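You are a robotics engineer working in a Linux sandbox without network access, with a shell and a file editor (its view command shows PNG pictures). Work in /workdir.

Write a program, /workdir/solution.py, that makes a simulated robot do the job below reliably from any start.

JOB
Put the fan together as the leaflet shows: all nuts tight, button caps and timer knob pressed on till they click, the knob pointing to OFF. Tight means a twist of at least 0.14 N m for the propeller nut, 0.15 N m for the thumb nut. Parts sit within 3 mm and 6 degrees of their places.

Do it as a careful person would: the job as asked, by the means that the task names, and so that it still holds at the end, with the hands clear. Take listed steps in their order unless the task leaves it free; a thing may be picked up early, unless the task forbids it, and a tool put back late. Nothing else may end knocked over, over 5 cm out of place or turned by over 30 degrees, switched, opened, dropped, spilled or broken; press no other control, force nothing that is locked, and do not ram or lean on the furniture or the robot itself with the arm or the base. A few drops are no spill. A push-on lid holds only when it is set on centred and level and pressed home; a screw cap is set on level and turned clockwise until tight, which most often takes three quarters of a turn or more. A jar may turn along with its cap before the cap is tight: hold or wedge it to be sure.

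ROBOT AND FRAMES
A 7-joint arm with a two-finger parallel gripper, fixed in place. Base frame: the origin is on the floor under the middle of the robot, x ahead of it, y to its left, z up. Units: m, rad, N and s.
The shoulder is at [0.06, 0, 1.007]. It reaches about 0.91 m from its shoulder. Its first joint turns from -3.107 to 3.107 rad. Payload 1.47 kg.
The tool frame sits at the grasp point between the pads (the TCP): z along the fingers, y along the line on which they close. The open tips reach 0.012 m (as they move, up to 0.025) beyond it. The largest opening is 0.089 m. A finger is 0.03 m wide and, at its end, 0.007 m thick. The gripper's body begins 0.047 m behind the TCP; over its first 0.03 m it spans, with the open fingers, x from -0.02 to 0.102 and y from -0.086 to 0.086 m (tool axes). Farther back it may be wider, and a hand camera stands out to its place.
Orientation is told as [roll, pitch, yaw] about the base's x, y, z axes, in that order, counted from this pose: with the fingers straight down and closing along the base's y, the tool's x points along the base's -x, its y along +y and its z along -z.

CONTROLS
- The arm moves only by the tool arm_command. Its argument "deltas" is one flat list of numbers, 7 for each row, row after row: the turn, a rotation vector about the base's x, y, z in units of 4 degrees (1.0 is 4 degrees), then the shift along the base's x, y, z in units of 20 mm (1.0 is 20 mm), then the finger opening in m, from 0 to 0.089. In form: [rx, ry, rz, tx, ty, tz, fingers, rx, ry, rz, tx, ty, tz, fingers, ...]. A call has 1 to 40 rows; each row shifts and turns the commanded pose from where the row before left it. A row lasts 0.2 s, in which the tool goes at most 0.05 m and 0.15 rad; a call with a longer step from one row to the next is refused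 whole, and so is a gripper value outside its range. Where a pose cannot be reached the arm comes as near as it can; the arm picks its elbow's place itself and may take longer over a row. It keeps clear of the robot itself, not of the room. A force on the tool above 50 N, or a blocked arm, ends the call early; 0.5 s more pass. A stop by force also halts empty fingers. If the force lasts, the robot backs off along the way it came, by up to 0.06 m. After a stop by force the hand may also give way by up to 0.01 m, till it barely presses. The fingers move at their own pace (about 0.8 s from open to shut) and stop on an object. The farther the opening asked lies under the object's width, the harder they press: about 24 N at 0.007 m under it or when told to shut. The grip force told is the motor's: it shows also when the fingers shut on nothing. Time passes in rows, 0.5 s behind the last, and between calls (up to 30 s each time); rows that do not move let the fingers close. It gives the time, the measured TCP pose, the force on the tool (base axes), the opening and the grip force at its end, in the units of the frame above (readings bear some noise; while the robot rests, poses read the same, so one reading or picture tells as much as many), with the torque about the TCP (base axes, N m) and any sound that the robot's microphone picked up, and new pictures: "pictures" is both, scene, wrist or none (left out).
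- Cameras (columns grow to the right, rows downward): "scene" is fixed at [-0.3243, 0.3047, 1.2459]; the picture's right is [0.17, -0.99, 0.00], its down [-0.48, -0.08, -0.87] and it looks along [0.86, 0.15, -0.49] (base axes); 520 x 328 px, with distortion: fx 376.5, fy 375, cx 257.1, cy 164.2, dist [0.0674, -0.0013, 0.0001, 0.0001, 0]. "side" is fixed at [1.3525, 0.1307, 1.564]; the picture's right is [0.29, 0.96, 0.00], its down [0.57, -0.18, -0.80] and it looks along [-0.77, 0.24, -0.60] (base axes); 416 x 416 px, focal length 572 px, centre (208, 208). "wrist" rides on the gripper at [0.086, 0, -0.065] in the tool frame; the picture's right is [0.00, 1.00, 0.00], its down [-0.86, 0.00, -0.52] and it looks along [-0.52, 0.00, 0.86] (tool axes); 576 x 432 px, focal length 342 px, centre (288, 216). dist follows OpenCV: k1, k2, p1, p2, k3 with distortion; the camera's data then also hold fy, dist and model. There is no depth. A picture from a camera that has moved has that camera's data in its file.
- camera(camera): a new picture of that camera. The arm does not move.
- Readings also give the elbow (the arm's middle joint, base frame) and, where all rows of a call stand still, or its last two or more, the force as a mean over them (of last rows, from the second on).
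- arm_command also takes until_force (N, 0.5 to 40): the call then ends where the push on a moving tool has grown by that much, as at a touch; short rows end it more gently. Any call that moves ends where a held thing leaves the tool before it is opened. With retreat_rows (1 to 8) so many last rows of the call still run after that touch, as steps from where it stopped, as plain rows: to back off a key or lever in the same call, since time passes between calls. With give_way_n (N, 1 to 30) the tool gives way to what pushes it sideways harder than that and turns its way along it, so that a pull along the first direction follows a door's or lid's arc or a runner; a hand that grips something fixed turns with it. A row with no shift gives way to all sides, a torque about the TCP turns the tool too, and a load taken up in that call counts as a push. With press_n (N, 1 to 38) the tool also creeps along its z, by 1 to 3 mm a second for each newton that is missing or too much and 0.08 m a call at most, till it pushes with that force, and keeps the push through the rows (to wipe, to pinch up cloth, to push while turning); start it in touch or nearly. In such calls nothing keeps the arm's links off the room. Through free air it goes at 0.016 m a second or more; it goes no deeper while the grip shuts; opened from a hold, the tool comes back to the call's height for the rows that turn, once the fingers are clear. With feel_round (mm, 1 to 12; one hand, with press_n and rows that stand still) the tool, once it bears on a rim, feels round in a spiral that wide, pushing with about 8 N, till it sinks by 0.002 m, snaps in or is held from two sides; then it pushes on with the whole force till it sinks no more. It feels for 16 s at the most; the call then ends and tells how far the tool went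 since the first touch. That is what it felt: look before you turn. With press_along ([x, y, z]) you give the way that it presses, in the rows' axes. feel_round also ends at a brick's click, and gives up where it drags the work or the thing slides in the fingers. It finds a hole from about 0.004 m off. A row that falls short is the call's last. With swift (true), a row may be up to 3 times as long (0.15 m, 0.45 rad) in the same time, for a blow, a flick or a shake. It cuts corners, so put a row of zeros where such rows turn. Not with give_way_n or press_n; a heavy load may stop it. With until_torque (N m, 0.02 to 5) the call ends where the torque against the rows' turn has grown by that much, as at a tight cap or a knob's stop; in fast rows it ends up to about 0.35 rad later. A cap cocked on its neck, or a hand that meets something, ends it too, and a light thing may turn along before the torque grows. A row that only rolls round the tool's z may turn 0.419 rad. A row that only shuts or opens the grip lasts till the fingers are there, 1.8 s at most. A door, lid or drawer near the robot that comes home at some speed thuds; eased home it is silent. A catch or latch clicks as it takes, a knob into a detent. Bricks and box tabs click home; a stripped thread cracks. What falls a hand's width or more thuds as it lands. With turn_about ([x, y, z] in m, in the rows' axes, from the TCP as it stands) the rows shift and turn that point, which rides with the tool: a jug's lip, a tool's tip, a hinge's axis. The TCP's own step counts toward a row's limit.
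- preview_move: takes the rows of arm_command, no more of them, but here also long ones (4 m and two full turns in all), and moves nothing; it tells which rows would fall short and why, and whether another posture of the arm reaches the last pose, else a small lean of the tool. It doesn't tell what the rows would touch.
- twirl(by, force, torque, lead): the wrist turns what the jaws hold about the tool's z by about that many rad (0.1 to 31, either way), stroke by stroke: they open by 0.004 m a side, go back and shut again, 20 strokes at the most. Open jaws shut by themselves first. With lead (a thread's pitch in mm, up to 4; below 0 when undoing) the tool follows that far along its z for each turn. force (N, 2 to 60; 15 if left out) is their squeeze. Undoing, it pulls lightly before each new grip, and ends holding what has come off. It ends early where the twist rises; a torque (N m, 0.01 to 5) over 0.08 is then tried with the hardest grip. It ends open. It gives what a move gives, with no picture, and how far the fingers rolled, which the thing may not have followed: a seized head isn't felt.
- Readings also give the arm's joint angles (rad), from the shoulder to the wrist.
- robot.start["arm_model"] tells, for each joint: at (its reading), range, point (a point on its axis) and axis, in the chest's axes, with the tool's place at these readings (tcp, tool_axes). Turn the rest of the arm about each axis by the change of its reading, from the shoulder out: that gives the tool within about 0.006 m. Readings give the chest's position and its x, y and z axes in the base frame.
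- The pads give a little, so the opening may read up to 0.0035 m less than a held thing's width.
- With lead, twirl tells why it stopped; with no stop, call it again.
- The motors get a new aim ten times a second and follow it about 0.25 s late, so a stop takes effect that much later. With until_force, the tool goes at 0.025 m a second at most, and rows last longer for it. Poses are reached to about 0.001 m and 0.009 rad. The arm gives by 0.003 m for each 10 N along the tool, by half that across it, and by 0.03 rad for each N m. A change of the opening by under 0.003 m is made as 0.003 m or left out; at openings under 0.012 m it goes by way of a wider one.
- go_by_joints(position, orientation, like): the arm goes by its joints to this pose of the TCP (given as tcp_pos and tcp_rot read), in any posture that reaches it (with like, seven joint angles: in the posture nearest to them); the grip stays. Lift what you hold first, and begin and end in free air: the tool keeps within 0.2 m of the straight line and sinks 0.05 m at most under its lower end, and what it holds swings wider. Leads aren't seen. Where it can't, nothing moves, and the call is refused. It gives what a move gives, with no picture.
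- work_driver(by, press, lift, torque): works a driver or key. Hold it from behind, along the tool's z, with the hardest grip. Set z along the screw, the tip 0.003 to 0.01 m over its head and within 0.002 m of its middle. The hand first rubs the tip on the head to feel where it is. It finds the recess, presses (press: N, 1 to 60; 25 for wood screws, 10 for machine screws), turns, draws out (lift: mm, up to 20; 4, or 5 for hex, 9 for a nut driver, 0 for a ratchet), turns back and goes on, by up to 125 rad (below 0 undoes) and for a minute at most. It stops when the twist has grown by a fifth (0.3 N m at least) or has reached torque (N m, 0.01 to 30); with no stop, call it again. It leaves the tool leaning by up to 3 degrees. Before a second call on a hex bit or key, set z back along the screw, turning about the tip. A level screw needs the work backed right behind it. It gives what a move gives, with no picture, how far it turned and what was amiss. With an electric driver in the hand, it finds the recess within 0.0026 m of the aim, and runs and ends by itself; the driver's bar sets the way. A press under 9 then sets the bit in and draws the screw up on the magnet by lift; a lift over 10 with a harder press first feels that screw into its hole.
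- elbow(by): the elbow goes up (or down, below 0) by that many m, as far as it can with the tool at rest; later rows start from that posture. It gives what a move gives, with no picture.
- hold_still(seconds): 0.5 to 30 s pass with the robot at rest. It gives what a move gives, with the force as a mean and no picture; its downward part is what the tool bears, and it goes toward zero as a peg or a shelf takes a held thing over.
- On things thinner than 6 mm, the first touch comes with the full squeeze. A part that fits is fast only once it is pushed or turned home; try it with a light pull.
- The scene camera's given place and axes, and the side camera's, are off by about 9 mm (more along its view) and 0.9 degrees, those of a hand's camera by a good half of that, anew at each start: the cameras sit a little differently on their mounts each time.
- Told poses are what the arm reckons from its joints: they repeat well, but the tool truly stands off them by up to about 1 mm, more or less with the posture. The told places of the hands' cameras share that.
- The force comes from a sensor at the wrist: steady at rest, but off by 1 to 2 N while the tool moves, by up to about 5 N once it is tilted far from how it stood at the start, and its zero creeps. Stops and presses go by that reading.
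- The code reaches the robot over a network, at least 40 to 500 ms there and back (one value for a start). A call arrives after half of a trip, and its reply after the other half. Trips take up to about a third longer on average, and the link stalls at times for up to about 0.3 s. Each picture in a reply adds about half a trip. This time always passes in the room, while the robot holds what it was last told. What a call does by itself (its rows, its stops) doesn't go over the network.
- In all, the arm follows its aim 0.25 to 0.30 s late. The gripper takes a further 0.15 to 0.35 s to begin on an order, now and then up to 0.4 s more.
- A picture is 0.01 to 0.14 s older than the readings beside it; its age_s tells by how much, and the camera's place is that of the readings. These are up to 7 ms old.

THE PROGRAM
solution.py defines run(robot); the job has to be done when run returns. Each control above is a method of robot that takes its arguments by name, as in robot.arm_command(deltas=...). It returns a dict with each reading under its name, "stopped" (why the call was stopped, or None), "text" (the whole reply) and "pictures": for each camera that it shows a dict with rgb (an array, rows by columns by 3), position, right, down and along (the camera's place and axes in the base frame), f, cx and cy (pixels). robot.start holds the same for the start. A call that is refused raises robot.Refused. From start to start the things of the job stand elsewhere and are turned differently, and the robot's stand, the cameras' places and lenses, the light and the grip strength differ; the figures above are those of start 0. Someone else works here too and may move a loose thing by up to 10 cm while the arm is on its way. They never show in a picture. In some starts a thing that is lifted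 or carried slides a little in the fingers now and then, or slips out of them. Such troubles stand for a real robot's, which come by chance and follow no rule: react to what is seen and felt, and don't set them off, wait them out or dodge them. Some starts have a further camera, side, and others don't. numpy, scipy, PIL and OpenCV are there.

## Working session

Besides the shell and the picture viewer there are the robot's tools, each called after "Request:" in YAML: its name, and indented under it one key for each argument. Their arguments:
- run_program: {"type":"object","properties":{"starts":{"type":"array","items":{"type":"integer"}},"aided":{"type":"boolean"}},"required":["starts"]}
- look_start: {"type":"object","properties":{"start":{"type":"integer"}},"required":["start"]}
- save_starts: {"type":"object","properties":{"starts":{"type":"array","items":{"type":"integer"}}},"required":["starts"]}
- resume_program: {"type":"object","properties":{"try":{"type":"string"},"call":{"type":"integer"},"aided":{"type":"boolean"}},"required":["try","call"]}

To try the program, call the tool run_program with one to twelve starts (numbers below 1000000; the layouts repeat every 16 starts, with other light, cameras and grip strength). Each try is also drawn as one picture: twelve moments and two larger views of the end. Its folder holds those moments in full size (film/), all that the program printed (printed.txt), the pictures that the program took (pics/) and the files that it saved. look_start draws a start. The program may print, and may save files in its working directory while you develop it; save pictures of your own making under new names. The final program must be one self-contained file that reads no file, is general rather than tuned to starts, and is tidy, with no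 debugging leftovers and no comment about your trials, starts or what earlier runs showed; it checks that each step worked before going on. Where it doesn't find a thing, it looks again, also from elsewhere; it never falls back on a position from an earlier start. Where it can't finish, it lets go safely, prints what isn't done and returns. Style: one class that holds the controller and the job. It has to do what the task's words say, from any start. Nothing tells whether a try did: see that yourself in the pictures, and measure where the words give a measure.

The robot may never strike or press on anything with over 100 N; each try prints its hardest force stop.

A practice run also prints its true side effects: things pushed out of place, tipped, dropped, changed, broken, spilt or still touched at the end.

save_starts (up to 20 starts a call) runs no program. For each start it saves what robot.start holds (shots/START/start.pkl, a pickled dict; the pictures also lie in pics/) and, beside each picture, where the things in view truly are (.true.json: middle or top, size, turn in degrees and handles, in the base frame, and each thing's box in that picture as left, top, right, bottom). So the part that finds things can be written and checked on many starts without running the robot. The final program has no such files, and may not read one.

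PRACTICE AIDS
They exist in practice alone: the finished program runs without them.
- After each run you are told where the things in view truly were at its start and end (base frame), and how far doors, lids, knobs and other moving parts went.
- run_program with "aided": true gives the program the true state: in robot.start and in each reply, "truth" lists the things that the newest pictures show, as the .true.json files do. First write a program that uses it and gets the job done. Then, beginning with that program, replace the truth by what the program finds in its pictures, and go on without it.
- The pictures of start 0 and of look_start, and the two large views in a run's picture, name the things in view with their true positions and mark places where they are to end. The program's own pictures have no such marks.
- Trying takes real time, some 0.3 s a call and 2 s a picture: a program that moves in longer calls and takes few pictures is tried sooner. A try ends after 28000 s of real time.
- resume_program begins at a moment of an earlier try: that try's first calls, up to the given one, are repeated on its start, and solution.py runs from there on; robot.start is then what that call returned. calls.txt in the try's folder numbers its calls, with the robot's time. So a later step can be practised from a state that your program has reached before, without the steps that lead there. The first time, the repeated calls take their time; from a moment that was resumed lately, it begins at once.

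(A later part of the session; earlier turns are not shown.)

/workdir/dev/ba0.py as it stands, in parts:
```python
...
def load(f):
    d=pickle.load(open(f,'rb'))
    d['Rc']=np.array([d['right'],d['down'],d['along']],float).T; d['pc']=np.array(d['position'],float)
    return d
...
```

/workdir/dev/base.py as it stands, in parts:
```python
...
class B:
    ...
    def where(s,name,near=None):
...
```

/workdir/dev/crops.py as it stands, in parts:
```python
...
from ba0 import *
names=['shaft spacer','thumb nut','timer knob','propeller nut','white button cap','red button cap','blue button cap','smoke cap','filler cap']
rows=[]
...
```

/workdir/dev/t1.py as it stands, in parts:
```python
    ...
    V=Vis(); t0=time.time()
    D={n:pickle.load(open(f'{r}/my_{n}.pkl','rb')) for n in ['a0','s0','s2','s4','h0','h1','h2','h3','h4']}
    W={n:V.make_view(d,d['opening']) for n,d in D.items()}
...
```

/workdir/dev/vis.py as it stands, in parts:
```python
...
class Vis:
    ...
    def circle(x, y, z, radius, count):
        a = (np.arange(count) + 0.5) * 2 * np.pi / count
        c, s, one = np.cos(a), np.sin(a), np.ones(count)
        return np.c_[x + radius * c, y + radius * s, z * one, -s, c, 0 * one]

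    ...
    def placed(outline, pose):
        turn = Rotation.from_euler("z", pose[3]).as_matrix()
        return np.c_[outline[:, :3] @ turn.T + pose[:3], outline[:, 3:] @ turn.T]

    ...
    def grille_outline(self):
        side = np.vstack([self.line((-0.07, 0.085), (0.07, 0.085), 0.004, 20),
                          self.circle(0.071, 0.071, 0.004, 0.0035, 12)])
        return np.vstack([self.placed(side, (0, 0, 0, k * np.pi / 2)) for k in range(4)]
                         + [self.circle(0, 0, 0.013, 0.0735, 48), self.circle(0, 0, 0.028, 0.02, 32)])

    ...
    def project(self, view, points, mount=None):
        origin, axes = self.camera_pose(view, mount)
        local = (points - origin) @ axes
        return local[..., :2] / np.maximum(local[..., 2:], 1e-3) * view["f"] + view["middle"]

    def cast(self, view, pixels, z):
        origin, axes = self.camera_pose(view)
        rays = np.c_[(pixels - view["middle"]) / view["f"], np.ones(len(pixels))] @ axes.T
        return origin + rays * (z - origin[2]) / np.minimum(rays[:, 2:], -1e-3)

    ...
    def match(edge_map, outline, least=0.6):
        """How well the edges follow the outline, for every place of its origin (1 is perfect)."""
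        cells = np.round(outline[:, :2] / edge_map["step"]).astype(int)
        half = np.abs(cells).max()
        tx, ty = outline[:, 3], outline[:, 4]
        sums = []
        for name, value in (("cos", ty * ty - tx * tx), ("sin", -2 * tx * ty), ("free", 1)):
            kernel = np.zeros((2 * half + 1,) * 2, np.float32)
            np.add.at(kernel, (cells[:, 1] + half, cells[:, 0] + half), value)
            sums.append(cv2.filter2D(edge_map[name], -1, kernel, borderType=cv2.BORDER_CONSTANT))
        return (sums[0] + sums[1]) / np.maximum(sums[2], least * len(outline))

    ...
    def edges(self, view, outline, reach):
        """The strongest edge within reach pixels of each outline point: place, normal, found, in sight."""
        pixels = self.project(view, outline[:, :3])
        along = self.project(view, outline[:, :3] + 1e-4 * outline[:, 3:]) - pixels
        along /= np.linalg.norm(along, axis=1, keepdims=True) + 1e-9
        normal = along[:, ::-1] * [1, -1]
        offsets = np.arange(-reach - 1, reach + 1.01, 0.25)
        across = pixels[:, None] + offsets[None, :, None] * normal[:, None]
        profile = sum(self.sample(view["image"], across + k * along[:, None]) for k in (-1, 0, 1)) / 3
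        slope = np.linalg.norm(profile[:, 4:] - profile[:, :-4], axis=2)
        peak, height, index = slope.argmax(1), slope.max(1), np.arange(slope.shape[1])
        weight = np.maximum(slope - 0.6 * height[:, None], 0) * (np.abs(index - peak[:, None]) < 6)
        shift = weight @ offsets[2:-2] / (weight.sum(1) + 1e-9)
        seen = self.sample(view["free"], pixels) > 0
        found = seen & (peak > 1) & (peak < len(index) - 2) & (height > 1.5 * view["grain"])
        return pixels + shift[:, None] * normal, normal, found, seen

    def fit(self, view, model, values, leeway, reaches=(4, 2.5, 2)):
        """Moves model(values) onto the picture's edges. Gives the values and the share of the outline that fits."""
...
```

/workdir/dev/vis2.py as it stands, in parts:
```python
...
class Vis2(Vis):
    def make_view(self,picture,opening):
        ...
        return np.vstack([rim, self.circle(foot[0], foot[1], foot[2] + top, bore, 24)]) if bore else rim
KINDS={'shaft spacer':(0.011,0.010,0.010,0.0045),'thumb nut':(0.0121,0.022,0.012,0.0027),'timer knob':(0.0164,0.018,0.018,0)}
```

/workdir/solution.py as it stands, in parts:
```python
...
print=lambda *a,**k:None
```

View /workdir/tmp/a.png

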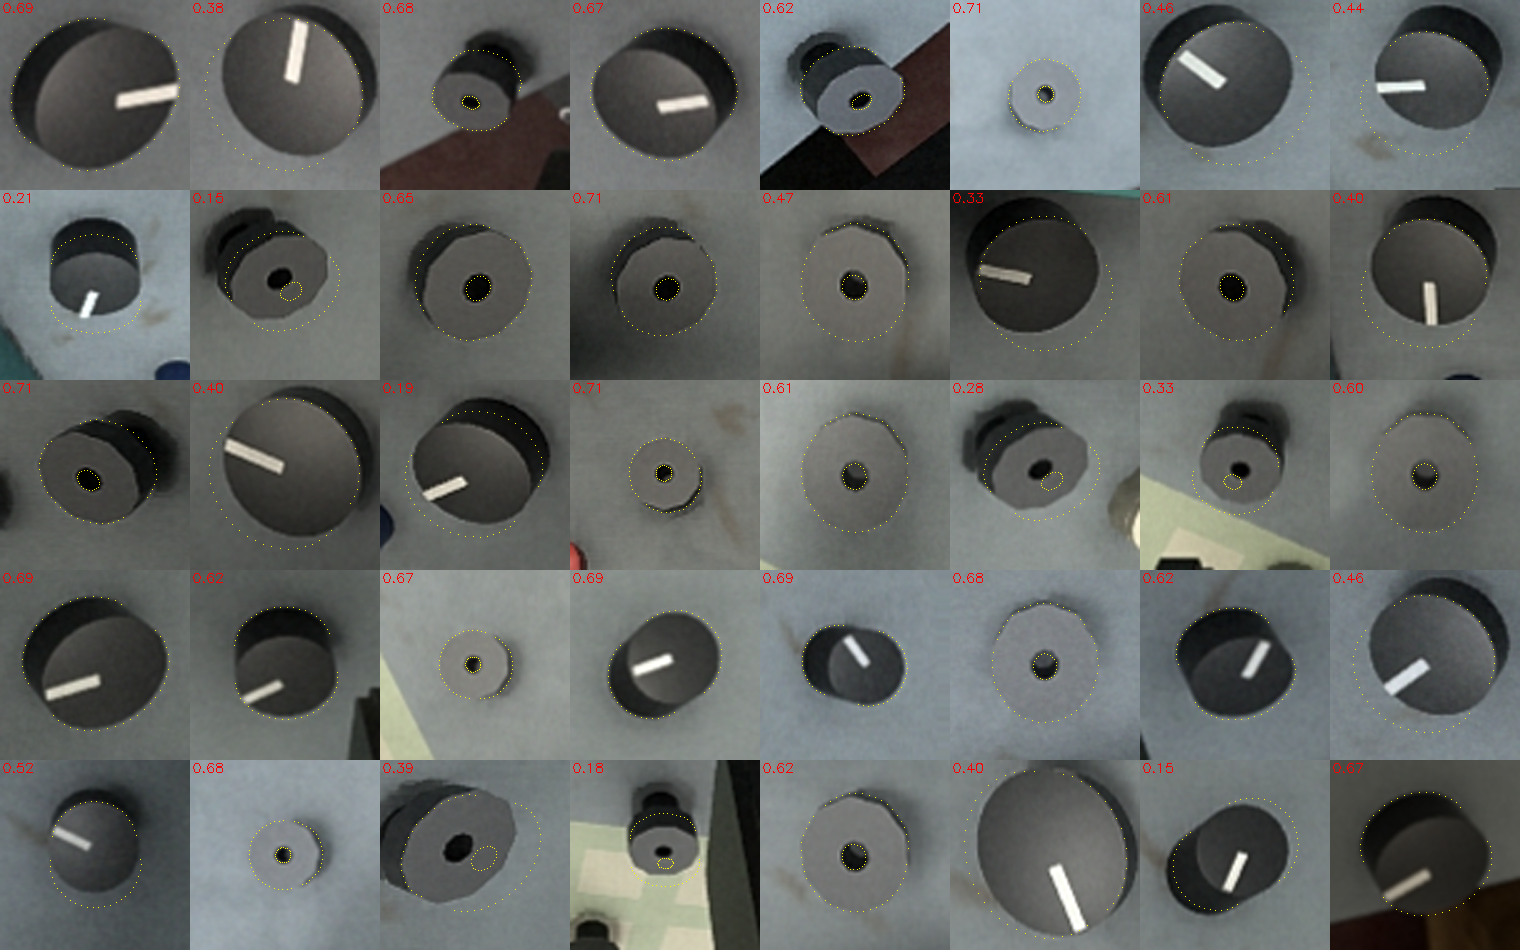

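```bash
cd /workdir && python - <<'E'
import pickle,glob
d=pickle.load(open(sorted(glob.glob('shots/*/start.pkl'))[0],'rb'))
print(d.keys()); 
for k in d:
    if k not in('pictures','text','truth'): print(k,d[k])
print({k:[x for x in v] for k,v in d['pictures'].items()})
for f in sorted(glob.glob('shots/*/start.pkl')):
    d=pickle.load(open(f,'rb')); print(f,d['chest position'],d['tcp_pos'],d['tcp_rot'],d['joint angles'][6],list(d['pictures']))
E
grep -h ">>" runs/0*/printed.txt | sed -E 's/[-0-9.]+/N/g' | sort | uniq -c | sort -rn | cut -c1-330 | head -40; grep -h -o "STOP .*" runs/0*/printed.txt | sed -E 's/[-0-9.]+/N/g' | sort | uniq -c | sort -rn | cut -c1-250 | head -30
```

```text
dict_keys(['stopped', 'text', 't', 'tcp_pos', 'tcp_rot', 'force', 'ft_torque', 'opening', 'finger_force', 'joint angles', 'elbow', 'chest position', 'chest axes', 'pictures', 'arm_model'])
stopped None
t 0.0
tcp_pos [0.3139, 0.2708, 1.0108]
tcp_rot [0.0, 0.0, 0.0]
force [0.0, 0.0, 0.0]
ft_torque [0.0, 0.0, 0.0]
opening 0.0888
finger_force 0.2
joint angles [0.794, -0.358, 0.021, 2.272, 0.007, 1.227, -2.33]
elbow [0.022, -0.037, 1.3001]
chest position [-0.0, -0.0001, 1.007]
chest axes [[1.0, -0.0002, 0.0], [0.0002, 1.0, 0.0], [0.0, 0.0, 1.0]]
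arm_model {'at': [0.79378, -0.35849, 0.02094, 2.27224, 0.00785, 1.22714, -2.33071], 'range': [[-3.05433, 3.05433], [-2.02458, 2.05949], [-3.05433, 3.05433], [-0.05236, 3.15905], [-3.05433, 3.05433], [-1.65806, 3.10669], [-3.05433, 3.05433]], 'point': [[0.06, 0.0, 0.0], [0.06, 0.0, 0.0], [-0.0121, -0.0733, 0.2744], [0.0216, -0.0375, 0.2928], [0.2614, 0.2156, 0.2506], [0.2614, 0.2156, 0.2506], [0.3138, 0.2707, 0.1536]], 'axis': [[0.0, 0.0, 1.0], [-0.713, 0.7012, 0.0], [-0.246, -0.2502, 0.9364], [-0.7265, 0.6871, -0.0073], [0.6489, 0.6825, -0.3364], [-0.7247, 0.689, 0.0001], [0.0003, 0.0005, -1.0]], 'slides': [False, False, False, False, False, False, False], 'tcp': [0.3138, 0.2708, 0.0038], 'tool_axes': [[-1.0, 0.0003, -0.0003], [0.0003, 1.0, 0.0005], [0.0003, 0.0005, -1.0]]}
{'scene': ['position', 'right', 'down', 'along', 'f', 'cx', 'cy', 'fy', 'dist', 'model', 'age_s', 'rgb'], 'wrist': ['position', 'right', 'down', 'along', 'f', 'cx', 'cy', 'age_s', 'rgb'], 'side': ['position', 'right', 'down', 'along', 'f', 'cx', 'cy', 'age_s', 'rgb']}
shots/0/start.pkl [-0.0, -0.0001, 1.007] [0.3139, 0.2708, 1.0108] [0.0, 0.0, 0.0] -2.33 ['scene', 'wrist', 'side']
shots/1/start.pkl [0.0003, -0.0001, 1.0068] [0.4102, 0.2149, 1.0623] [0.0, 0.0, 0.0] -2.513 ['scene', 'wrist', 'side']
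shots/10/start.pkl [-0.0001, -0.0001, 1.0069] [0.3666, 0.1374, 1.1025] [0.0, 0.0, 0.0] -2.41 ['scene', 'wrist', 'side']
shots/11/start.pkl [0.0001, 0.0001, 1.0071] [0.4751, 0.2429, 1.0056] [-0.002, 0.0, 0.0] -2.609 ['scene', 'wrist', 'side']
shots/12/start.pkl [-0.0, 0.0, 1.007] [0.3928, 0.3628, 1.0641] [0.002, -0.004, 0.003] -2.316 ['scene', 'wrist', 'side']
shots/13/start.pkl [-0.0, 0.0, 1.007] [-0.2257, 0.4526, 1.0878] [0.002, 0.0, 0.0] -0.81 ['scene', 'wrist', 'side']
shots/14/start.pkl [-0.0, 0.0001, 1.007] [0.1608, 0.4246, 1.036] [0.0, 0.0, -0.002] -1.806 ['scene', 'wrist', 'side']
shots/15/start.pkl [-0.0002, -0.0001, 1.0071] [0.3599, 0.3739, 1.0094] [0.0, 0.0, 0.0] -2.246 ['scene', 'wrist', 'side']
shots/2/start.pkl [-0.0001, -0.0, 1.0071] [-0.0002, 0.5, 1.0239] [0.0, 0.0, 0.0] -1.45 ['scene', 'wrist', 'side']
shots/3/start.pkl [-0.0001, 0.0002, 1.0069] [0.1954, 0.3534, 1.0135] [0.002, 0.0, 0.0] -1.934 ['scene', 'wrist', 'side']
shots/4/start.pkl [0.0001, -0.0, 1.0068] [0.2667, 0.4228, 1.0618] [0.0, 0.0, 0.0] -2.025 ['scene', 'wrist', 'side']
shots/5/start.pkl [0.0002, -0.0001, 1.0071] [0.4135, 0.0572, 1.0391] [0.0, 0.0, 0.0] -2.4 ['scene', 'wrist', 'side']
shots/6/start.pkl [0.0001, 0.0, 1.007] [-0.1052, 0.5001, 1.0396] [0.0, 0.0, -0.002] -1.248 ['scene', 'wrist', 'side']
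shots/7/start.pkl [-0.0, -0.0001, 1.007] [0.1817, 0.4512, 1.0872] [0.0, 0.0, 0.0] -1.834 ['scene', 'wrist', 'side']
shots/8/start.pkl [-0.0001, 0.0, 1.007] [0.4951, 0.059, 1.0089] [0.0, 0.0, -0.001] -2.567 ['scene', 'wrist', 'side']
shots/9/start.pkl [-0.0001, -0.0001, 1.007] [0.4457, 0.1238, 1.0287] [0.002, 0.0, 0.0] -2.59 ['scene', 'wrist', 'side']
    161      >> mean force: [N, N, N]
     11      >> stops so far: N, the hardest at N N
      8      >> mean force: [N, N, N] | fingers rolled: N | strokes: N
      7      >> out of reach, approached as far as the arm can: row N (row N: the arm is stretched; short by N m and N rad)
      4      >> mean force: [N, N, N] | the tool went since the first touch: [N, N, N]
      3      >> mean force: [N, N, N] | stops so far: N, the hardest at N N
      2      >> mean force: [N, N, N] | the tool went since the first touch: [N, N, N] | heard: snap
      1      >> mean force: [N, N, N] | stops so far: N, the hardest at N N | fingers rolled: N | strokes: N
      1      >> mean force: [N, N, N] | heard: snap
     24 STOP stopped in row N: the force on the tool changed by as much as was asked; the commanded pose now lies on the row's line, as far along as the tool got
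      6 STOP stopped in row N: the torque grew by the amount asked; the commanded pose is now the measured one
      6 STOP stopped in row N: it sank and bears again, or is held from two sides; the commanded pose is now the measured one
      3 STOP stopped in row N: the force on the tool passed its limit at N N (the readings are from after the stop); the commanded pose is now the measured one
      2 STOP the twist at the wrist rose to the torque asked for
      1 STOP it turns too hard, or the strokes slip, at about N N m
```

```bash
cd /workdir && cat > tmp/q.py <<'E'
import sys,glob,pickle,time; sys.path.insert(0,'dev')
from vis2 import *
np.set_printoptions(precision=2,suppress=True,linewidth=220)
CAL=pickle.load(open('tmp/cal.pkl','rb')); TR=pickle.load(open('tmp/truth.pkl','rb'))
r='runs/025_start16'; V=Vis2(); V.mount,pose=CAL[r]
ims=[]
for f in sorted(glob.glob(r+'/my_p*.pkl')):
    d=pickle.load(open(f,'rb')); v=V.make_view(d,d['opening'])
    g=[t for t in TR[r] if 'grille' in t['name']][0]
    if np.linalg.norm(V.project(v,np.r_[g['centre'][:2],0.755])-v['middle'])<20:
        O=V.grille_outline(); p,q=V.fit(v,lambda x:V.placed(O,np.r_[x[:2],0.74,x[2]]),np.r_[g['centre'][:2],np.radians(g['yaw'])],[0.005,0.005,0.05])
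        print(p,q); im=cv2.resize(d['rgb'][...,::-1],None,fx=2.6,fy=2.6,interpolation=cv2.INTER_CUBIC)
        for px in V.project(v,V.placed(O,np.r_[p[:2],0.74,p[2]])[:,:3])*2.6+0.8: cv2.circle(im,tuple(np.round(px).astype(int)),1,(0,0,255),-1)
        cv2.imwrite('tmp/a.png',im[50:1050,250:1250])
E
python tmp/q.py
```

```text
[ 0.55  0.61 -0.01] 0.7759562841530054
```

View /workdir/tmp/a.png

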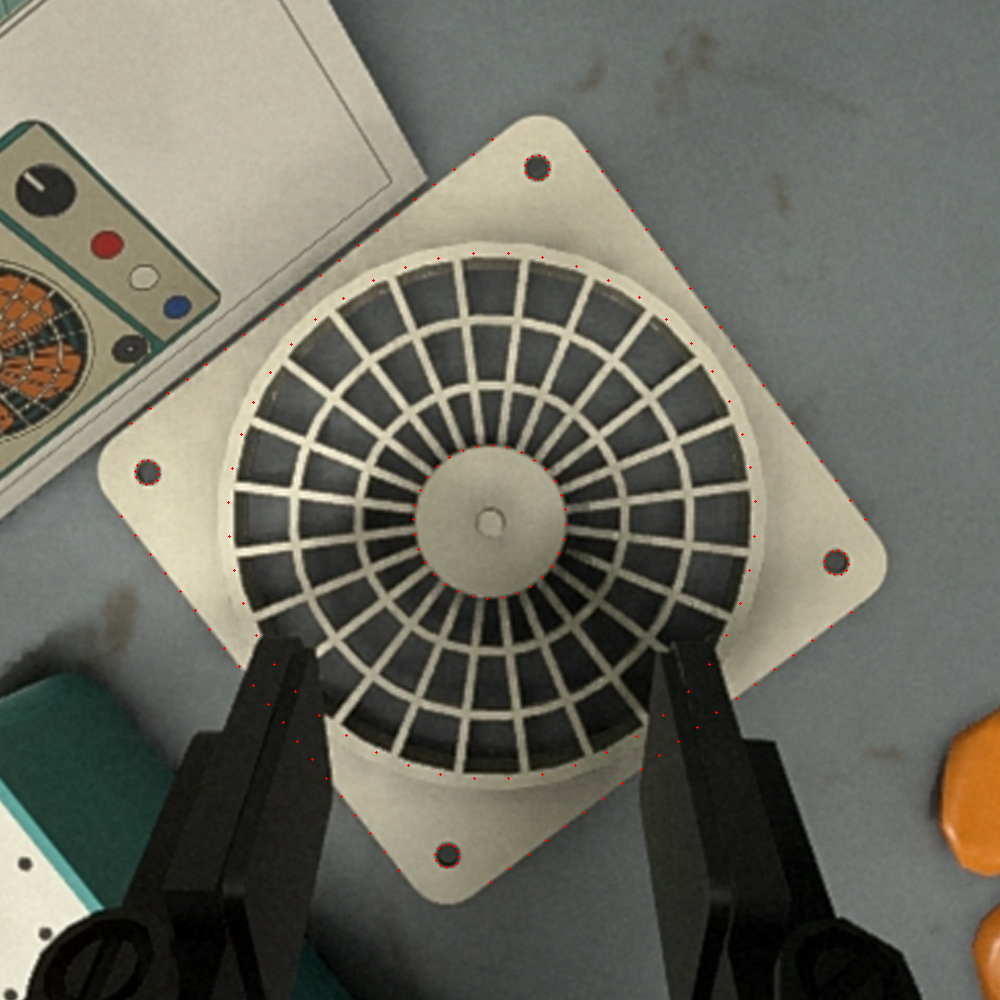

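```bash
cd /workdir && cat > tmp/q.py <<'E'
import sys,glob,pickle,time; sys.path.insert(0,'dev')
from vis2 import *
np.set_printoptions(precision=2,suppress=True,linewidth=220)
CAL=pickle.load(open('tmp/cal.pkl','rb')); TR=pickle.load(open('tmp/truth.pkl','rb'))
V=Vis2()
L=V.line;C=V.circle
G={'panel-y':L((0.09,-0.085),(0.142,-0.085),0.0006,14),'panel+y':L((0.142,0.085),(0.09,0.085),0.0006,14),'panel+x':L((0.142,-0.085),(0.142,0.085),0.0006,40),'panel-x':L((0.09,0.085),(0.09,-0.085),0.0006,40),
'out-y':L((-0.075,-0.09),(0.085,-0.09),0,24),'out+y':L((0.085,0.09),(-0.075,0.09),0,24),'out-x':L((-0.09,0.075),(-0.09,-0.075),0,24),'well':C(0,0,0,0.0737,72),
'dots':np.vstack([C(0.116+0.0215*np.cos(a),0.052+0.0215*np.sin(a),0.0006,0.0015,6) for a in np.arange(8)*np.pi/4])}
for sx in(-1,1):
  for sy in(-1,1): G['stud%d%d'%(sx,sy)]=C(sx*0.071,sy*0.071,0.018,0.0024,12)
for y in(-0.068,-0.033,0.002,0.052): G['post%.3f'%y]=C(0.116,y,0.012,0.003,12)
G['shaft']=C(0,0,0,0.004,16)
res={k:[] for k in G}; GR={k:[] for k in ('side','hole','ring','hub')}
for r in sorted(CAL):
    V.mount,pose=CAL[r]; pose=pose.copy(); y0=pose[3]; pose[1]+=y0*0.05; pose[3]=0
    for n in('h0','h1','h2','h3','h4'):
        d=pickle.load(open(f'{r}/my_{n}.pkl','rb')); v=V.make_view(d,d['opening'])
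        for k,O in G.items():
            P=V.placed(O,pose); tg,nm,fo,se=V.edges(v,P,2)
            w=np.array([V.cast(v,tg[i:i+1],P[i,2])[0] for i in range(len(P))])-P[:,:3]; nw=np.c_[P[:,4],-P[:,3]]
            res[k]+=[np.r_[(w[i,:2]@nw[i])*1000,nw[i],O[i,:2]] for i in np.where(fo)[0]]
    g=[t for t in TR[r] if 'grille' in t['name']][0]
    for f in sorted(glob.glob(r+'/my_[pas]*.pkl')):
        d=pickle.load(open(f,'rb')); v=V.make_view(d,d['opening'])
        if np.linalg.norm(V.project(v,np.r_[g['centre'][:2],0.755])-v['middle'])<140:
            def mod(x):
                side=np.vstack([L((0.07,x[4]),(-0.07,x[4]),0.004,20),C(0.071,0.071,0.004,x[5],12)])
                return V.placed(np.vstack([V.placed(side,(0,0,0,k*np.pi/2)) for k in range(4)]+[C(0,0,x[8],x[6],48),C(0,0,x[9],x[7],32)]),x[:4])
            p,q=V.fit(v,mod,np.r_[g['centre'][:2],0.74,np.radians(g['yaw']),0.085,0.0035,0.072,0.02,0.013,0.028],[0.005,0.005,0.003,0.05,0.001,0.001,0.001,0.001,0.003,0.003])
            GR['side'].append(np.r_[p[2]*1000-(pose[2]-0.065)*1000,p[4:]*1000,q])
print(np.median(GR['side'],axis=0),np.std(GR['side'],axis=0))
for k,A in res.items():
    A=np.array(A)
    if k[:3] in('pan','out'): print(k,len(A),'off %.2f sd %.2f'%(np.median(A[:,0]),A[:,0].std()),'slope mrad',np.polyfit(A[:,3] if 'y' in k[-1] else A[:,4],A[:,0],1)[0].round(2))
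    else: print(k,len(A),'dr dx dy',np.linalg.lstsq(np.c_[np.ones(len(A)),A[:,1:3]],A[:,0],rcond=None)[0],'sd %.2f'%A[:,0].std())
E
python tmp/q.py
```

```text
[-0.9  84.92  3.56 72.05 19.82 13.73 27.74  0.99] [0.25 0.06 0.09 0.28 0.06 0.89 0.2  0.02]
panel-y 906 off 0.31 sd 0.26 slope mrad 2.37
panel+y 925 off -0.09 sd 0.24 slope mrad -3.07
panel+x 2923 off 0.10 sd 0.29 slope mrad 2.91
panel-x 3181 off 0.08 sd 0.24 slope mrad -3.31
out-y 1418 off -0.19 sd 0.29 slope mrad 2.52
out+y 1319 off -0.02 sd 0.32 slope mrad -3.32
out-x 949 off -0.18 sd 0.42 slope mrad -3.33
well 4737 dr dx dy [0.04 0.03 0.13] sd 0.27
dots 3616 dr dx dy [-0.09  0.18 -0.22] sd 0.32
stud-1-1 431 dr dx dy [-0.38 -0.12  0.54] sd 0.62
stud-11 496 dr dx dy [-0.31  0.39  0.12] sd 0.64
stud1-1 761 dr dx dy [-0.16 -0.1   0.24] sd 0.64
stud11 851 dr dx dy [-0.19  0.31 -0.4 ] sd 0.65
post-0.068 893 dr dx dy [-0.07 -0.43  0.18] sd 0.53
post-0.033 908 dr dx dy [-0.02 -0.32 -0.05] sd 0.49
post0.002 920 dr dx dy [-0.01 -0.25 -0.24] sd 0.48
post0.052 920 dr dx dy [-0.06 -0.05 -0.48] sd 0.52
shaft 1120 dr dx dy [-0.93 -0.03  0.12] sd 0.29
```

```bash
mkdir -p /workdir/dev && cd /workdir && cat > dev/sol.py <<'E'
"""Puts the fan together in the leaflet's order.

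Everything is located with the hand camera, by fitting outlines of known size to the edges in its
pictures. The hand's orientation is a heading (the way its camera stands out from the fingers) and
a lean (finger tips towards the camera's side). Hand axes: x to the camera, z up the fingers.
A part's "foot" is the middle of its underside. Units: m, rad, N.
"""

from collections import namedtuple

import cv2
import numpy as np
from scipy.optimize import least_squares
from scipy.spatial.transform import Rotation

# Looks: radius and height of the round face, the dark wall under it, its bore, colour; then the room taken up.
Shape = namedtuple("Shape", "radius top wall bore colour girth height")
SHAPES = {
    "spacer": Shape(0.0110, 0.0100, 0.010, 0.0045, "plain", 0.011, 0.010),
    "propeller": Shape(0.0180, 0.0200, 0, 0.0036, "orange", 0.068, 0.020),
    "propeller nut": Shape(0.0134, 0.0155, 0, 0, "plain", 0.014, 0.016),
    "grille": Shape(0.0198, 0.0280, 0, 0, "plain", 0.020, 0.035),
    "thumb nut": Shape(0.0121, 0.0220, 0.012, 0.0027, "plain", 0.013, 0.022),
    "blue cap": Shape(0.0094, 0.0145, 0, 0, "blue", 0.010, 0.015),
    "white cap": Shape(0.0095, 0.0145, 0, 0, "plain", 0.010, 0.015),
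    "red cap": Shape(0.0094, 0.0145, 0, 0, "red", 0.010, 0.015),
    "knob": Shape(0.0164, 0.0180, 0.018, 0, "plain", 0.017, 0.018),
    "lamp's smoke cap": Shape(0.0208, 0.0140, 0, 0, "plain", 0.022, 0.028),
    "lamp's filler cap": Shape(0.0126, 0.0140, 0, 0, "brass", 0.014, 0.017),
    "lamp's chimney": Shape(0.0290, 0.0400, 0, 0, "plain", 0.034, 0.127),
}
# Ranges of (red - blue) and (green - the mean of red and blue), as shares of the brightness.
COLOURS = {
    "plain": ((-0.35, 0.45), (-0.12, 0.25)),
    "blue": ((-3.0, -0.5), (-0.5, 0.1)),
    "red": ((0.6, 3.0), (-1.5, -0.3)),
    "orange": ((0.35, 3.0), (-0.28, 0.13)),
    "brass": ((0.6, 3.0), (0.13, 0.5)),
}
# Handling: width in the fingers, how far over its foot the finger tips stay, the foot's height over the
# housing's top when just set on and when home, and the thread's pitch.
Fitting = namedtuple("Fitting", "width tips on home pitch")
CAP = Fitting(0.019, 0.005, 0.005, 0.004, 0)
FITTINGS = {
    "spacer": Fitting(0.022, 0.0022, -0.037, -0.037, 0),
    "propeller": Fitting(0.036, 0.0135, -0.027, -0.027, 0),
    "propeller nut": Fitting(0.028, 0.004, 0.001, -0.007, 0.00125),
    "grille": Fitting(0.040, 0.016, 0.0, 0.0, 0),
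    "thumb nut": Fitting(0.024, 0.011, 0.010, 0.005, 0.0008),
    "blue cap": CAP,
    "white cap": CAP,
    "red cap": CAP,
    "knob": Fitting(0.033, 0.005, 0.005, 0.004, 0),
}
# The leaflet's steps, with places in the housing's frame: origin on the shaft, x towards the panel.
Step = namedtuple("Step", "kind x y")
STEPS = [Step(kind, 0, 0) for kind in ("spacer", "propeller", "propeller nut", "grille")]
STEPS += [Step("thumb nut", x * 0.071, y * 0.071) for x, y in ((-1, -1), (1, 1), (1, -1), (-1, 1))]
STEPS += [Step("blue cap", 0.116, -0.068), Step("white cap", 0.116, -0.033), Step("red cap", 0.116, 0.002),
          Step("knob", 0.116, 0.052)]
OFF = np.pi / 2
HOUSING_HEIGHT = 0.065
TABLE_HEIGHT = 0.74
TRAVEL_HEIGHT = 0.145
TIGHT = 0.20

CAMERA = np.array([0.086, 0, 0.065])
CAMERA_AXES = np.array([[0, -1, 0], [-0.8556, 0, 0.5176], [-0.5176, 0, -0.8556]]).T
CAMERA_TILT = 0.544
FINGER_ROOM = 0.012
LEANS = (0.0, 0.1, 0.15, 0.2, 0.28, 0.36, 0.44, 0.52, 0.6, 0.68)
SWINGS = np.arange(-24, 25) * 0.1
UP = np.array([0.0, 0.0, 1.0])


class FanAssembler:
    """The controller and the job. A step that fails raises RuntimeError and is then tried afresh."""

    def __init__(self, robot):
        self.robot = robot
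        self.now = robot.start
        self.shoulder = np.add(self.now["chest position"], self.now["arm_model"]["point"][1])
        self.grip = 0.089
        self.sync()
        self.mount = np.zeros(6)
        self.table = TABLE_HEIGHT
        self.housing = None
        self.things = []
        self.done = []
        self.load = None
        self.clicked = False
        self.blocked = []
        self.surveys = 0

    # ------------------------------------------------------------------ the hand

    @staticmethod
    def wrap(angle, period=2 * np.pi):
        return (angle + period / 2) % period - period / 2

    @staticmethod
    def hand_axes(heading, lean):
        return Rotation.from_euler("ZY", (heading, -lean)).as_matrix()

    @staticmethod
    def tip_length(opening):
        return np.sqrt(0.055 ** 2 - ((opening - 0.018) / 2) ** 2) - 0.030

    def finger_points(self, opening):
        profile = ((0, 0), (0.007, 0), (0.013, 0.01), (0.013, 0.04), (0.025, 0.05), (0.038, 0.061))
        return np.array([(x, opening / 2 + y, z - self.tip_length(opening))
                         for x in (-0.015, 0, 0.015) for y, z in profile])

    def hand_points(self, opening):
        """Points on the underside of fingers, knuckles, body, camera and wrist."""
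        body = [(x, y, 0.047) for x in (-0.02, 0.03) for y in (0, 0.026, 0.052)]
        body += [(x, opening / 2 + 0.05, 0.047) for x in (-0.015, 0.015)]
        body += [(x, 0.015, 0.063) for x in (0.05, 0.08, 0.11)]
        body += [(-0.055, 0, 0.083), (-0.055, 0.018, 0.083), (-0.04, 0.035, 0.12), (0, 0.05, 0.12)]
        side = np.vstack([self.finger_points(opening), body])
        return np.vstack([side, side * [1, -1, 1]])

    def foot_in_hand(self, kind, lean):
        """Where a part's foot lies when it is gripped as planned. A leaning hand grips by its low corner."""
        fitting = FITTINGS[kind]
        back = min(0.02 * lean, 0.008)
        depth = fitting.tips + (0.015 - back) * np.sin(lean)
        return np.array([-back, 0, -self.tip_length(fitting.width)]) - depth * self.hand_axes(0, lean)[2]

    def outward(self, point):
        return np.arctan2(point[1] - self.shoulder[1], point[0] - self.shoulder[0])

    def spare_reach(self, tcp, axes):
        wrist = (tcp - self.shoulder) @ axes + 0.247 * UP
        return 0.649 - np.hypot(wrist[2], np.hypot(wrist[0], wrist[1]) - 0.076)

    # -------------------------------------------------------------------- moving

    def measured(self):
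        turn = Rotation.from_euler("xyz", self.now["tcp_rot"]).as_matrix()
        return np.array(self.now["tcp_pos"], float), turn * [-1, -1, 1]

    def sync(self):
        """Takes the measured pose as the one from which the next rows start."""
        self.tcp, self.axes = self.measured()
        rough = self.outward(self.tcp) - self.now["joint angles"][6]
        self.heading = rough + self.wrap(np.arctan2(self.axes[1, 0], self.axes[0, 0]) - rough)
        self.lean = np.arcsin(self.axes[2, 0])

    def where(self, offset):
        tcp, axes = self.measured()
        return tcp + axes @ offset

    def pause(self, count=1, grip=None):
        self.grip = self.grip if grip is None else grip
        return [[0] * 6 + [self.grip]] * count

    def path(self, offset, point, heading=None, lean=None):
        """Rows that take the hand's point at offset straight to point, while heading and lean change evenly."""
        start = np.r_[self.tcp + self.axes @ offset, self.heading, self.lean]
        end = np.r_[point, self.heading if heading is None else heading, self.lean if lean is None else lean]
        way, angle = np.linalg.norm((end - start)[:3]), np.linalg.norm((end - start)[3:])
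        rolls = way + np.abs(offset[:2]).sum() + abs(end[4]) + np.abs(self.axes[:2, 2]).sum() < 1e-6
        count = max(1, angle / (0.41 if rolls else 0.13), (way + angle * np.linalg.norm(offset)) / 0.047)
        rows = []
        for pose in np.linspace(start, end, int(np.ceil(count)) + 1)[1:]:
            axes = self.hand_axes(*pose[3:])
            tcp = pose[:3] - axes @ offset
            turn = Rotation.from_matrix(axes @ self.axes.T).as_rotvec()
            rows.append([*turn / np.radians(4), *(tcp - self.tcp) / 0.02, self.grip])
            self.tcp, self.axes = tcp, axes
        self.heading, self.lean = end[3:]
        return rows

    def send(self, rows, **options):
        """Runs the rows and tells whether they were stopped."""
        for first in range(0, len(rows), 40):
            self.now = self.robot.arm_command(deltas=np.ravel(rows[first:first + 40]).astype(float).tolist(), **options)
            self.clicked |= "snap" in self.now["text"]
            if self.now["stopped"] or "out of reach" in self.now["text"] or "press_n" in options:
                self.sync()
                break
        return bool(self.now["stopped"])

    def set_grip(self, opening):
        self.send(self.pause(2, max(opening, 0.0)))

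    def rise(self):
        """Straight up, till the fingers and their load pass over everything on the table."""
        lowest = self.load["offset"] if self.load else np.array([-0.015, 0, -0.025])
        point = self.tcp + self.axes @ lowest
        if point[2] < self.table + TRAVEL_HEIGHT - 0.012:
            self.send(self.path(lowest, np.r_[point[:2], self.table + TRAVEL_HEIGHT]))

    def travel(self, offset, point, heading, lean):
        self.rise()
        for _ in range(3):
            if self.send(self.path(offset, point, heading, lean) + self.pause()):
                raise RuntimeError("the arm was stopped on its way")
            if np.linalg.norm(self.where(offset) - point) < 0.005:
                break

    def hover(self, offset, point, heading, lean):
        self.travel(offset, np.r_[point[:2], self.table + TRAVEL_HEIGHT], heading, lean)

    def descend(self, offset, point, heading=None, lean=None):
        """Lines up over point and goes down to it, or to the first touch. Gives the height left over."""
        over = np.r_[point[:2], (self.tcp + self.axes @ offset)[2]]
        self.send(self.path(offset, over, heading, lean) + self.path(offset, point), until_force=4)
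        return self.where(offset)[2] - point[2]

    def press(self, force, **options):
        self.send(self.pause(8), press_n=force, press_along=[0, 0, -1], **options)

    def weight(self):
        self.send(self.pause(3))
        return -self.now["force"][2]

    # ------------------------------------------------------------------ outlines

    @staticmethod
    def circle(x, y, z, radius, count):
        """An outline has a row for each point: its place and its tangent."""
        angles = (np.arange(count) + 0.5) * 2 * np.pi / count
        c, s, one = np.cos(angles), np.sin(angles), np.ones(count)
        return np.c_[x + radius * c, y + radius * s, z * one, -s, c, 0 * one]

    @staticmethod
    def line(start, end, z, count):
        start, end = np.r_[start, z], np.r_[end, z]
        points = start + np.linspace(0.03, 0.97, count)[:, None] * (end - start)
        return np.c_[points, np.tile((end - start) / np.linalg.norm(end - start), (count, 1))]

    @staticmethod
    def placed(outline, pose):
        c, s = np.cos(pose[3]), np.sin(pose[3])
        turn = np.array([[c, s, 0], [-s, c, 0], [0, 0, 1]])
        return np.c_[outline[:, :3] @ turn + pose[:3], outline[:, 3:] @ turn]

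    def housing_outline(self):
        corners = [(0.090, -0.085), (0.142, -0.085), (0.142, 0.085), (0.090, 0.085)]
        pieces = [self.line(corners[i - 1], corners[i], 0.0006, 14 if i % 2 else 40) for i in range(4)]
        pieces += [self.circle(0.116 + 0.0215 * np.cos(a), 0.052 + 0.0215 * np.sin(a), 0.0006, 0.0015, 6)
                   for a in np.arange(8) * np.pi / 4]
        pieces += [self.line((-0.075, y), (0.085, y), 0, 24) for y in (-0.09, 0.09)]
        pieces.append(self.line((-0.09, -0.075), (-0.09, 0.075), 0, 24))
        covered = any(step.kind == "grille" for step in self.done)
        return np.vstack(pieces + [self.grille_outline() if covered else self.circle(0, 0, 0, 0.0737, 72)])

    def grille_outline(self):
        side = np.vstack([self.line((-0.07, 0.085), (0.07, 0.085), 0.004, 20),
                          self.circle(0.071, 0.071, 0.004, 0.0035, 12)])
        return np.vstack([self.placed(side, (0, 0, 0, k * np.pi / 2)) for k in range(4)]
                         + [self.circle(0, 0, 0.028, 0.0198, 32)])

    def part_outline(self, kind, view, pose):
        """A part's outline about its foot. Of a dark part, the wall that faces the camera is counted in."""
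        if kind == "grille":
            return self.grille_outline()
        shape = SHAPES[kind]
        rim = self.circle(0, 0, shape.top, shape.radius, 48)
        spokes = self.placed(rim, (0, 0, 0, pose[3]))[:, :2]
        rim[((view["origin"][:2] - pose[:2] - spokes) * spokes).sum(1) > 0, 2] -= shape.wall
        return np.vstack([rim, self.circle(0, 0, shape.top, shape.bore, 24)]) if shape.bore else rim

    # ------------------------------------------------------------------ pictures

    def look(self):
        self.sync()
        return self.make_view(self.robot.camera(camera="wrist")["pictures"]["wrist"], self.now["opening"])

    def look_at(self, point, heading, lean, distance):
        self.travel(CAMERA + distance * CAMERA_AXES[:, 2], point, heading, lean)
        return self.look()

    def make_view(self, picture, opening):
        image = cv2.GaussianBlur(picture["rgb"].astype(np.float32), (0, 0), 0.7)
        view = dict(image=image, f=picture["f"], middle=np.array([picture["cx"], picture["cy"]]),
                    grain=max(np.median(np.linalg.norm(image[:, 1:] - image[:, :-1], axis=2)), 0.5),
                    origin=np.array(picture["position"], float), free=np.zeros(image.shape[:2], np.uint8),
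                    axes=np.array([picture["right"], picture["down"], picture["along"]], float).T)
        view["free"][3:-3, 3:-3] = 1
        finger = np.vstack([self.finger_points(opening - 0.002), [(0.015, opening / 2 - 0.001, 0.04)]])
        for side in (-1, 1):
            local = (finger * [1.05, side, 1.04] - CAMERA) @ CAMERA_AXES
            self.hide(view, local[:, :2] / local[:, 2:] * view["f"] + view["middle"])
        return view

    @staticmethod
    def hide(view, pixels):
        cv2.fillConvexPoly(view["free"], cv2.convexHull(np.clip(pixels, -2e4, 2e4).astype(np.int32)), 0)

    def camera_pose(self, view, mount=None):
        mount = self.mount if mount is None else mount
        return view["origin"] + view["axes"] @ mount[:3], view["axes"] @ cv2.Rodrigues(mount[3:])[0]

    def project(self, view, points, mount=None):
        origin, axes = self.camera_pose(view, mount)
        local = (points - origin) @ axes
        return local[..., :2] / np.maximum(local[..., 2:], 1e-3) * view["f"] + view["middle"]

    @staticmethod
    def sample(image, pixels):
        pixels = np.clip(pixels, -10, 4000).astype(np.float32)
        if pixels.ndim == 2:
            return cv2.remap(image, pixels[None], None, cv2.INTER_LINEAR)[0]
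        return cv2.remap(image, pixels, None, cv2.INTER_LINEAR)

    def edge_map(self, view, centre, half, step):
        """Edge directions (as doubled angles) on the level plane round centre, as if seen from above."""
        ticks = np.arange(-round(half / step), round(half / step) + 1) * step
        grid = np.dstack([*np.meshgrid(ticks, ticks), np.zeros((len(ticks),) * 2)]) + centre
        pixels = self.project(view, grid)
        shrink = step * view["f"] / np.linalg.norm(view["origin"] - centre)
        image = self.sample(cv2.GaussianBlur(view["image"], (0, 0), 0.5 * shrink) if shrink > 1.3 else view["image"], pixels)
        gx, gy = (cv2.Sobel(image, cv2.CV_32F, *order, scale=1 / 8) for order in ((1, 0), (0, 1)))
        xx, yy, xy = (gx * gx).sum(2), (gy * gy).sum(2), (gx * gy).sum(2)
        weight = self.sample(view["free"], pixels) / (xx + yy + np.float32(1.5 * view["grain"]) ** 2)
        return dict(grid=grid, step=step, cos=(xx - yy) * weight, sin=2 * xy * weight)

    @staticmethod
    def match(edge_map, outline):
        """How well the edges follow the outline, for every place of its origin (1 is perfect)."""
        cells = np.round(outline[:, :2] / edge_map["step"]).astype(int)
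        half = np.abs(cells).max()
        tx, ty = outline[:, 3], outline[:, 4]
        total = 0
        for name, value in (("cos", ty * ty - tx * tx), ("sin", -2 * tx * ty)):
            kernel = np.zeros((2 * half + 1,) * 2, np.float32)
            np.add.at(kernel, (cells[:, 1] + half, cells[:, 0] + half), value)
            total = total + cv2.filter2D(edge_map[name], -1, kernel, borderType=cv2.BORDER_CONSTANT)
        return total / len(outline)

    def search(self, view, outline, pose, span, turns=(0.0,), step=0.002):
        """The best pose of a mostly flat outline within span of the given pose."""
        level = np.median(outline[:, 2])
        outline = outline[np.abs(outline[:, 2] - level) < 0.005]
        size = np.linalg.norm(outline[:, :2], axis=1).max()
        edge_map = self.edge_map(view, pose[:3] + level * UP, span + size + 3 * step, step)
        near = np.linalg.norm(edge_map["grid"][..., :2] - pose[:2], axis=2) <= span
        scores = np.array([self.match(edge_map, self.placed(outline, (0, 0, 0, pose[3] + turn))) * near for turn in turns])
        turn, *cell = np.unravel_index(scores.argmax(), scores.shape)
        return np.r_[edge_map["grid"][tuple(cell)][:2], pose[2], pose[3] + turns[turn]]

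    def edges(self, view, outline, reach):
        """The strongest edge within reach pixels of each outline point: place, normal, found, in sight."""
        pixels = self.project(view, outline[:, :3])
        along = self.project(view, outline[:, :3] + 1e-4 * outline[:, 3:]) - pixels
        along /= np.linalg.norm(along, axis=1, keepdims=True) + 1e-9
        normal = along[:, ::-1] * [1, -1]
        offsets = np.arange(-reach - 1, reach + 1.01, 0.25)
        across = pixels[:, None] + offsets[None, :, None] * normal[:, None]
        profile = sum(self.sample(view["image"], across + k * along[:, None]) for k in (-1, 0, 1)) / 3
        slope = np.linalg.norm(profile[:, 4:] - profile[:, :-4], axis=2)
        peak, height, index = slope.argmax(1), slope.max(1), np.arange(slope.shape[1])
        weight = np.maximum(slope - 0.6 * height[:, None], 0) * (np.abs(index - peak[:, None]) < 6)
        shift = weight @ offsets[2:-2] / (weight.sum(1) + 1e-9)
        seen = self.sample(view["free"], pixels) > 0
        found = seen & (peak > 1) & (peak < len(index) - 2) & (height > 1.5 * view["grain"])
        return pixels + shift[:, None] * normal, normal, found, seen

    def fit(self, view, model, values, leeway, reaches=(4, 2.5, 2), least=0.7):
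        """Moves model(values) onto the picture's edges. Gives the values and the share of the outline that fits,
        out of what is in sight but out of no less than the share least of the whole."""
        start = values = np.array(values, float)
        leeway = np.array(leeway, float)
        for reach in reaches:
            target, normal, found, seen = self.edges(view, model(values), reach)

            def misses(v):
                return ((self.project(view, model(v)[:, :3]) - target) * normal).sum(1)

            miss = misses(values)
            slopes = np.array([(misses(values + 0.01 * d) - miss) * 100 for d in np.diag(leeway)]).T
            for _ in range(4):
                weight = found / (1 + (miss / (0.2 * reach)) ** 2)
                change = np.linalg.solve(slopes.T * weight @ slopes + np.eye(len(values)),
                                         slopes.T @ (weight * miss) + (values - start) / leeway)
                values, miss = values - change * leeway, miss - slopes @ change
        pixel = np.linalg.norm(model(values)[:, :3] - view["origin"], axis=1) / view["f"]
        good = found & (np.abs(miss) < np.maximum(0.8, 0.0004 / pixel))
        return values, good.sum() / max(seen.sum(), least * len(seen))

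    def fit_pose(self, view, outline, pose, leeway, **options):
        return self.fit(view, lambda values: self.placed(outline, values), pose, leeway, **options)

    # --------------------------------------------------------------- the housing

    def on_housing(self, x, y, z=0.0):
        return self.placed(np.array([[x, y, z, 0, 0, 0]]), self.housing)[0, :3]

    def in_housing_frame(self, point):
        return (np.asarray(point[:2]) - self.housing[:2]) @ self.hand_axes(self.housing[3], 0)[:2, :2]

    def teal_spot(self):
        """Where the largest teal patch of the scene camera's picture lies, as a list of one place or none."""
        picture = self.robot.camera(camera="scene")["pictures"]["scene"]
        hsv = cv2.cvtColor(cv2.GaussianBlur(picture["rgb"], (0, 0), 1.2), cv2.COLOR_RGB2HSV)
        mask = cv2.morphologyEx(cv2.inRange(hsv, (78, 90, 35), (100, 255, 255)), cv2.MORPH_CLOSE, np.ones((5, 5)))
        count, _, stats, middles = cv2.connectedComponentsWithStats(mask)
        if count < 2:
            return []
        pixel = (middles[1 + stats[1:, 4].argmax()] - [picture["cx"], picture["cy"]]) / picture["f"]
        ray = np.r_[pixel, 1] @ np.array([picture["right"], picture["down"], picture["along"]])
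        spot = picture["position"] + ray * (self.table + 0.05 - picture["position"][2]) / min(ray[2], -0.05)
        return [spot[:2]] if np.linalg.norm(spot - self.shoulder) < 1.0 else []

    def find_housing(self):
        """Looks down from high up: where it was last seen or seems to be, then all round."""
        spots = [] if self.housing is None else [self.housing[:2]]
        spots += self.teal_spot()
        spots += [self.shoulder[:2] + 0.58 * np.array([np.cos(a), np.sin(a)]) for a in np.arange(0, 2.2, 0.35)]
        outline = self.housing_outline()
        for spot in spots:
            pose = np.r_[spot, self.table + HOUSING_HEIGHT, 0]
            view = self.look_at(pose[:3], self.outward(spot), CAMERA_TILT, 0.31)
            pose = self.search(view, outline, pose, 0.16, np.arange(-np.pi, np.pi, 0.05), 0.003)
            pose, share = self.fit_pose(view, outline, pose, (0.01, 0.01, 0.01, 0.05), reaches=(6, 4, 2.5, 2))
            if share > 0.6:
                self.housing = pose
                return view
        raise RuntimeError("the fan housing was not found")

    def calibrate(self, first_view):
        """Views the housing from several sides. That tells its pose and how the camera sits on the hand."""
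        views = [first_view]
        for x, swing, lean, distance in ((0.0, 1.6, 0.1, 0.24), (0.09, 0.8, 0.3, 0.17), (0.03, 0, CAMERA_TILT, 0.22),
                                         (0.09, -0.8, 0.3, 0.17), (0.02, -1.6, 0.1, 0.24)):
            point = self.on_housing(x, 0)
            views.append(self.look_at(point, self.outward(point) + swing, lean, distance))
        self.solve_mount(views)

    def solve_mount(self, views):
        outline = self.housing_outline()
        poses, marks = [], []
        for view in views:
            pose = self.search(view, outline, self.housing, 0.025, (-0.025, 0, 0.025))
            pose, share = self.fit_pose(view, outline, pose, (0.01, 0.01, 0.01, 0.05), reaches=(6, 4, 2.5, 2), least=0.4)
            if share > 0.55:
                poses.append(pose)
                marks.append((view, *self.edges(view, self.placed(outline, pose), 2)[:3]))
        if len(marks) < len(views) - 1:
            raise RuntimeError("the views of the housing do not agree")

        def misses(values):
            points = self.placed(outline, values[6:10])[:, :3]
            return np.concatenate([((self.project(view, points + play, values[:6]) - target) * normal).sum(1)[found]
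                                   for play, (view, target, normal, found) in zip(values[10:].reshape(-1, 3), marks)])

        values = prior = np.r_[np.zeros(6), np.median(poses, axis=0), np.zeros(3 * len(marks))]
        leeway = np.r_[[0.004] * 3, [0.008] * 3, [1] * 4, [0.0004] * 3 * len(marks)]
        weight = 1.0
        for scale in (3, 1, 0.4, 0.4):
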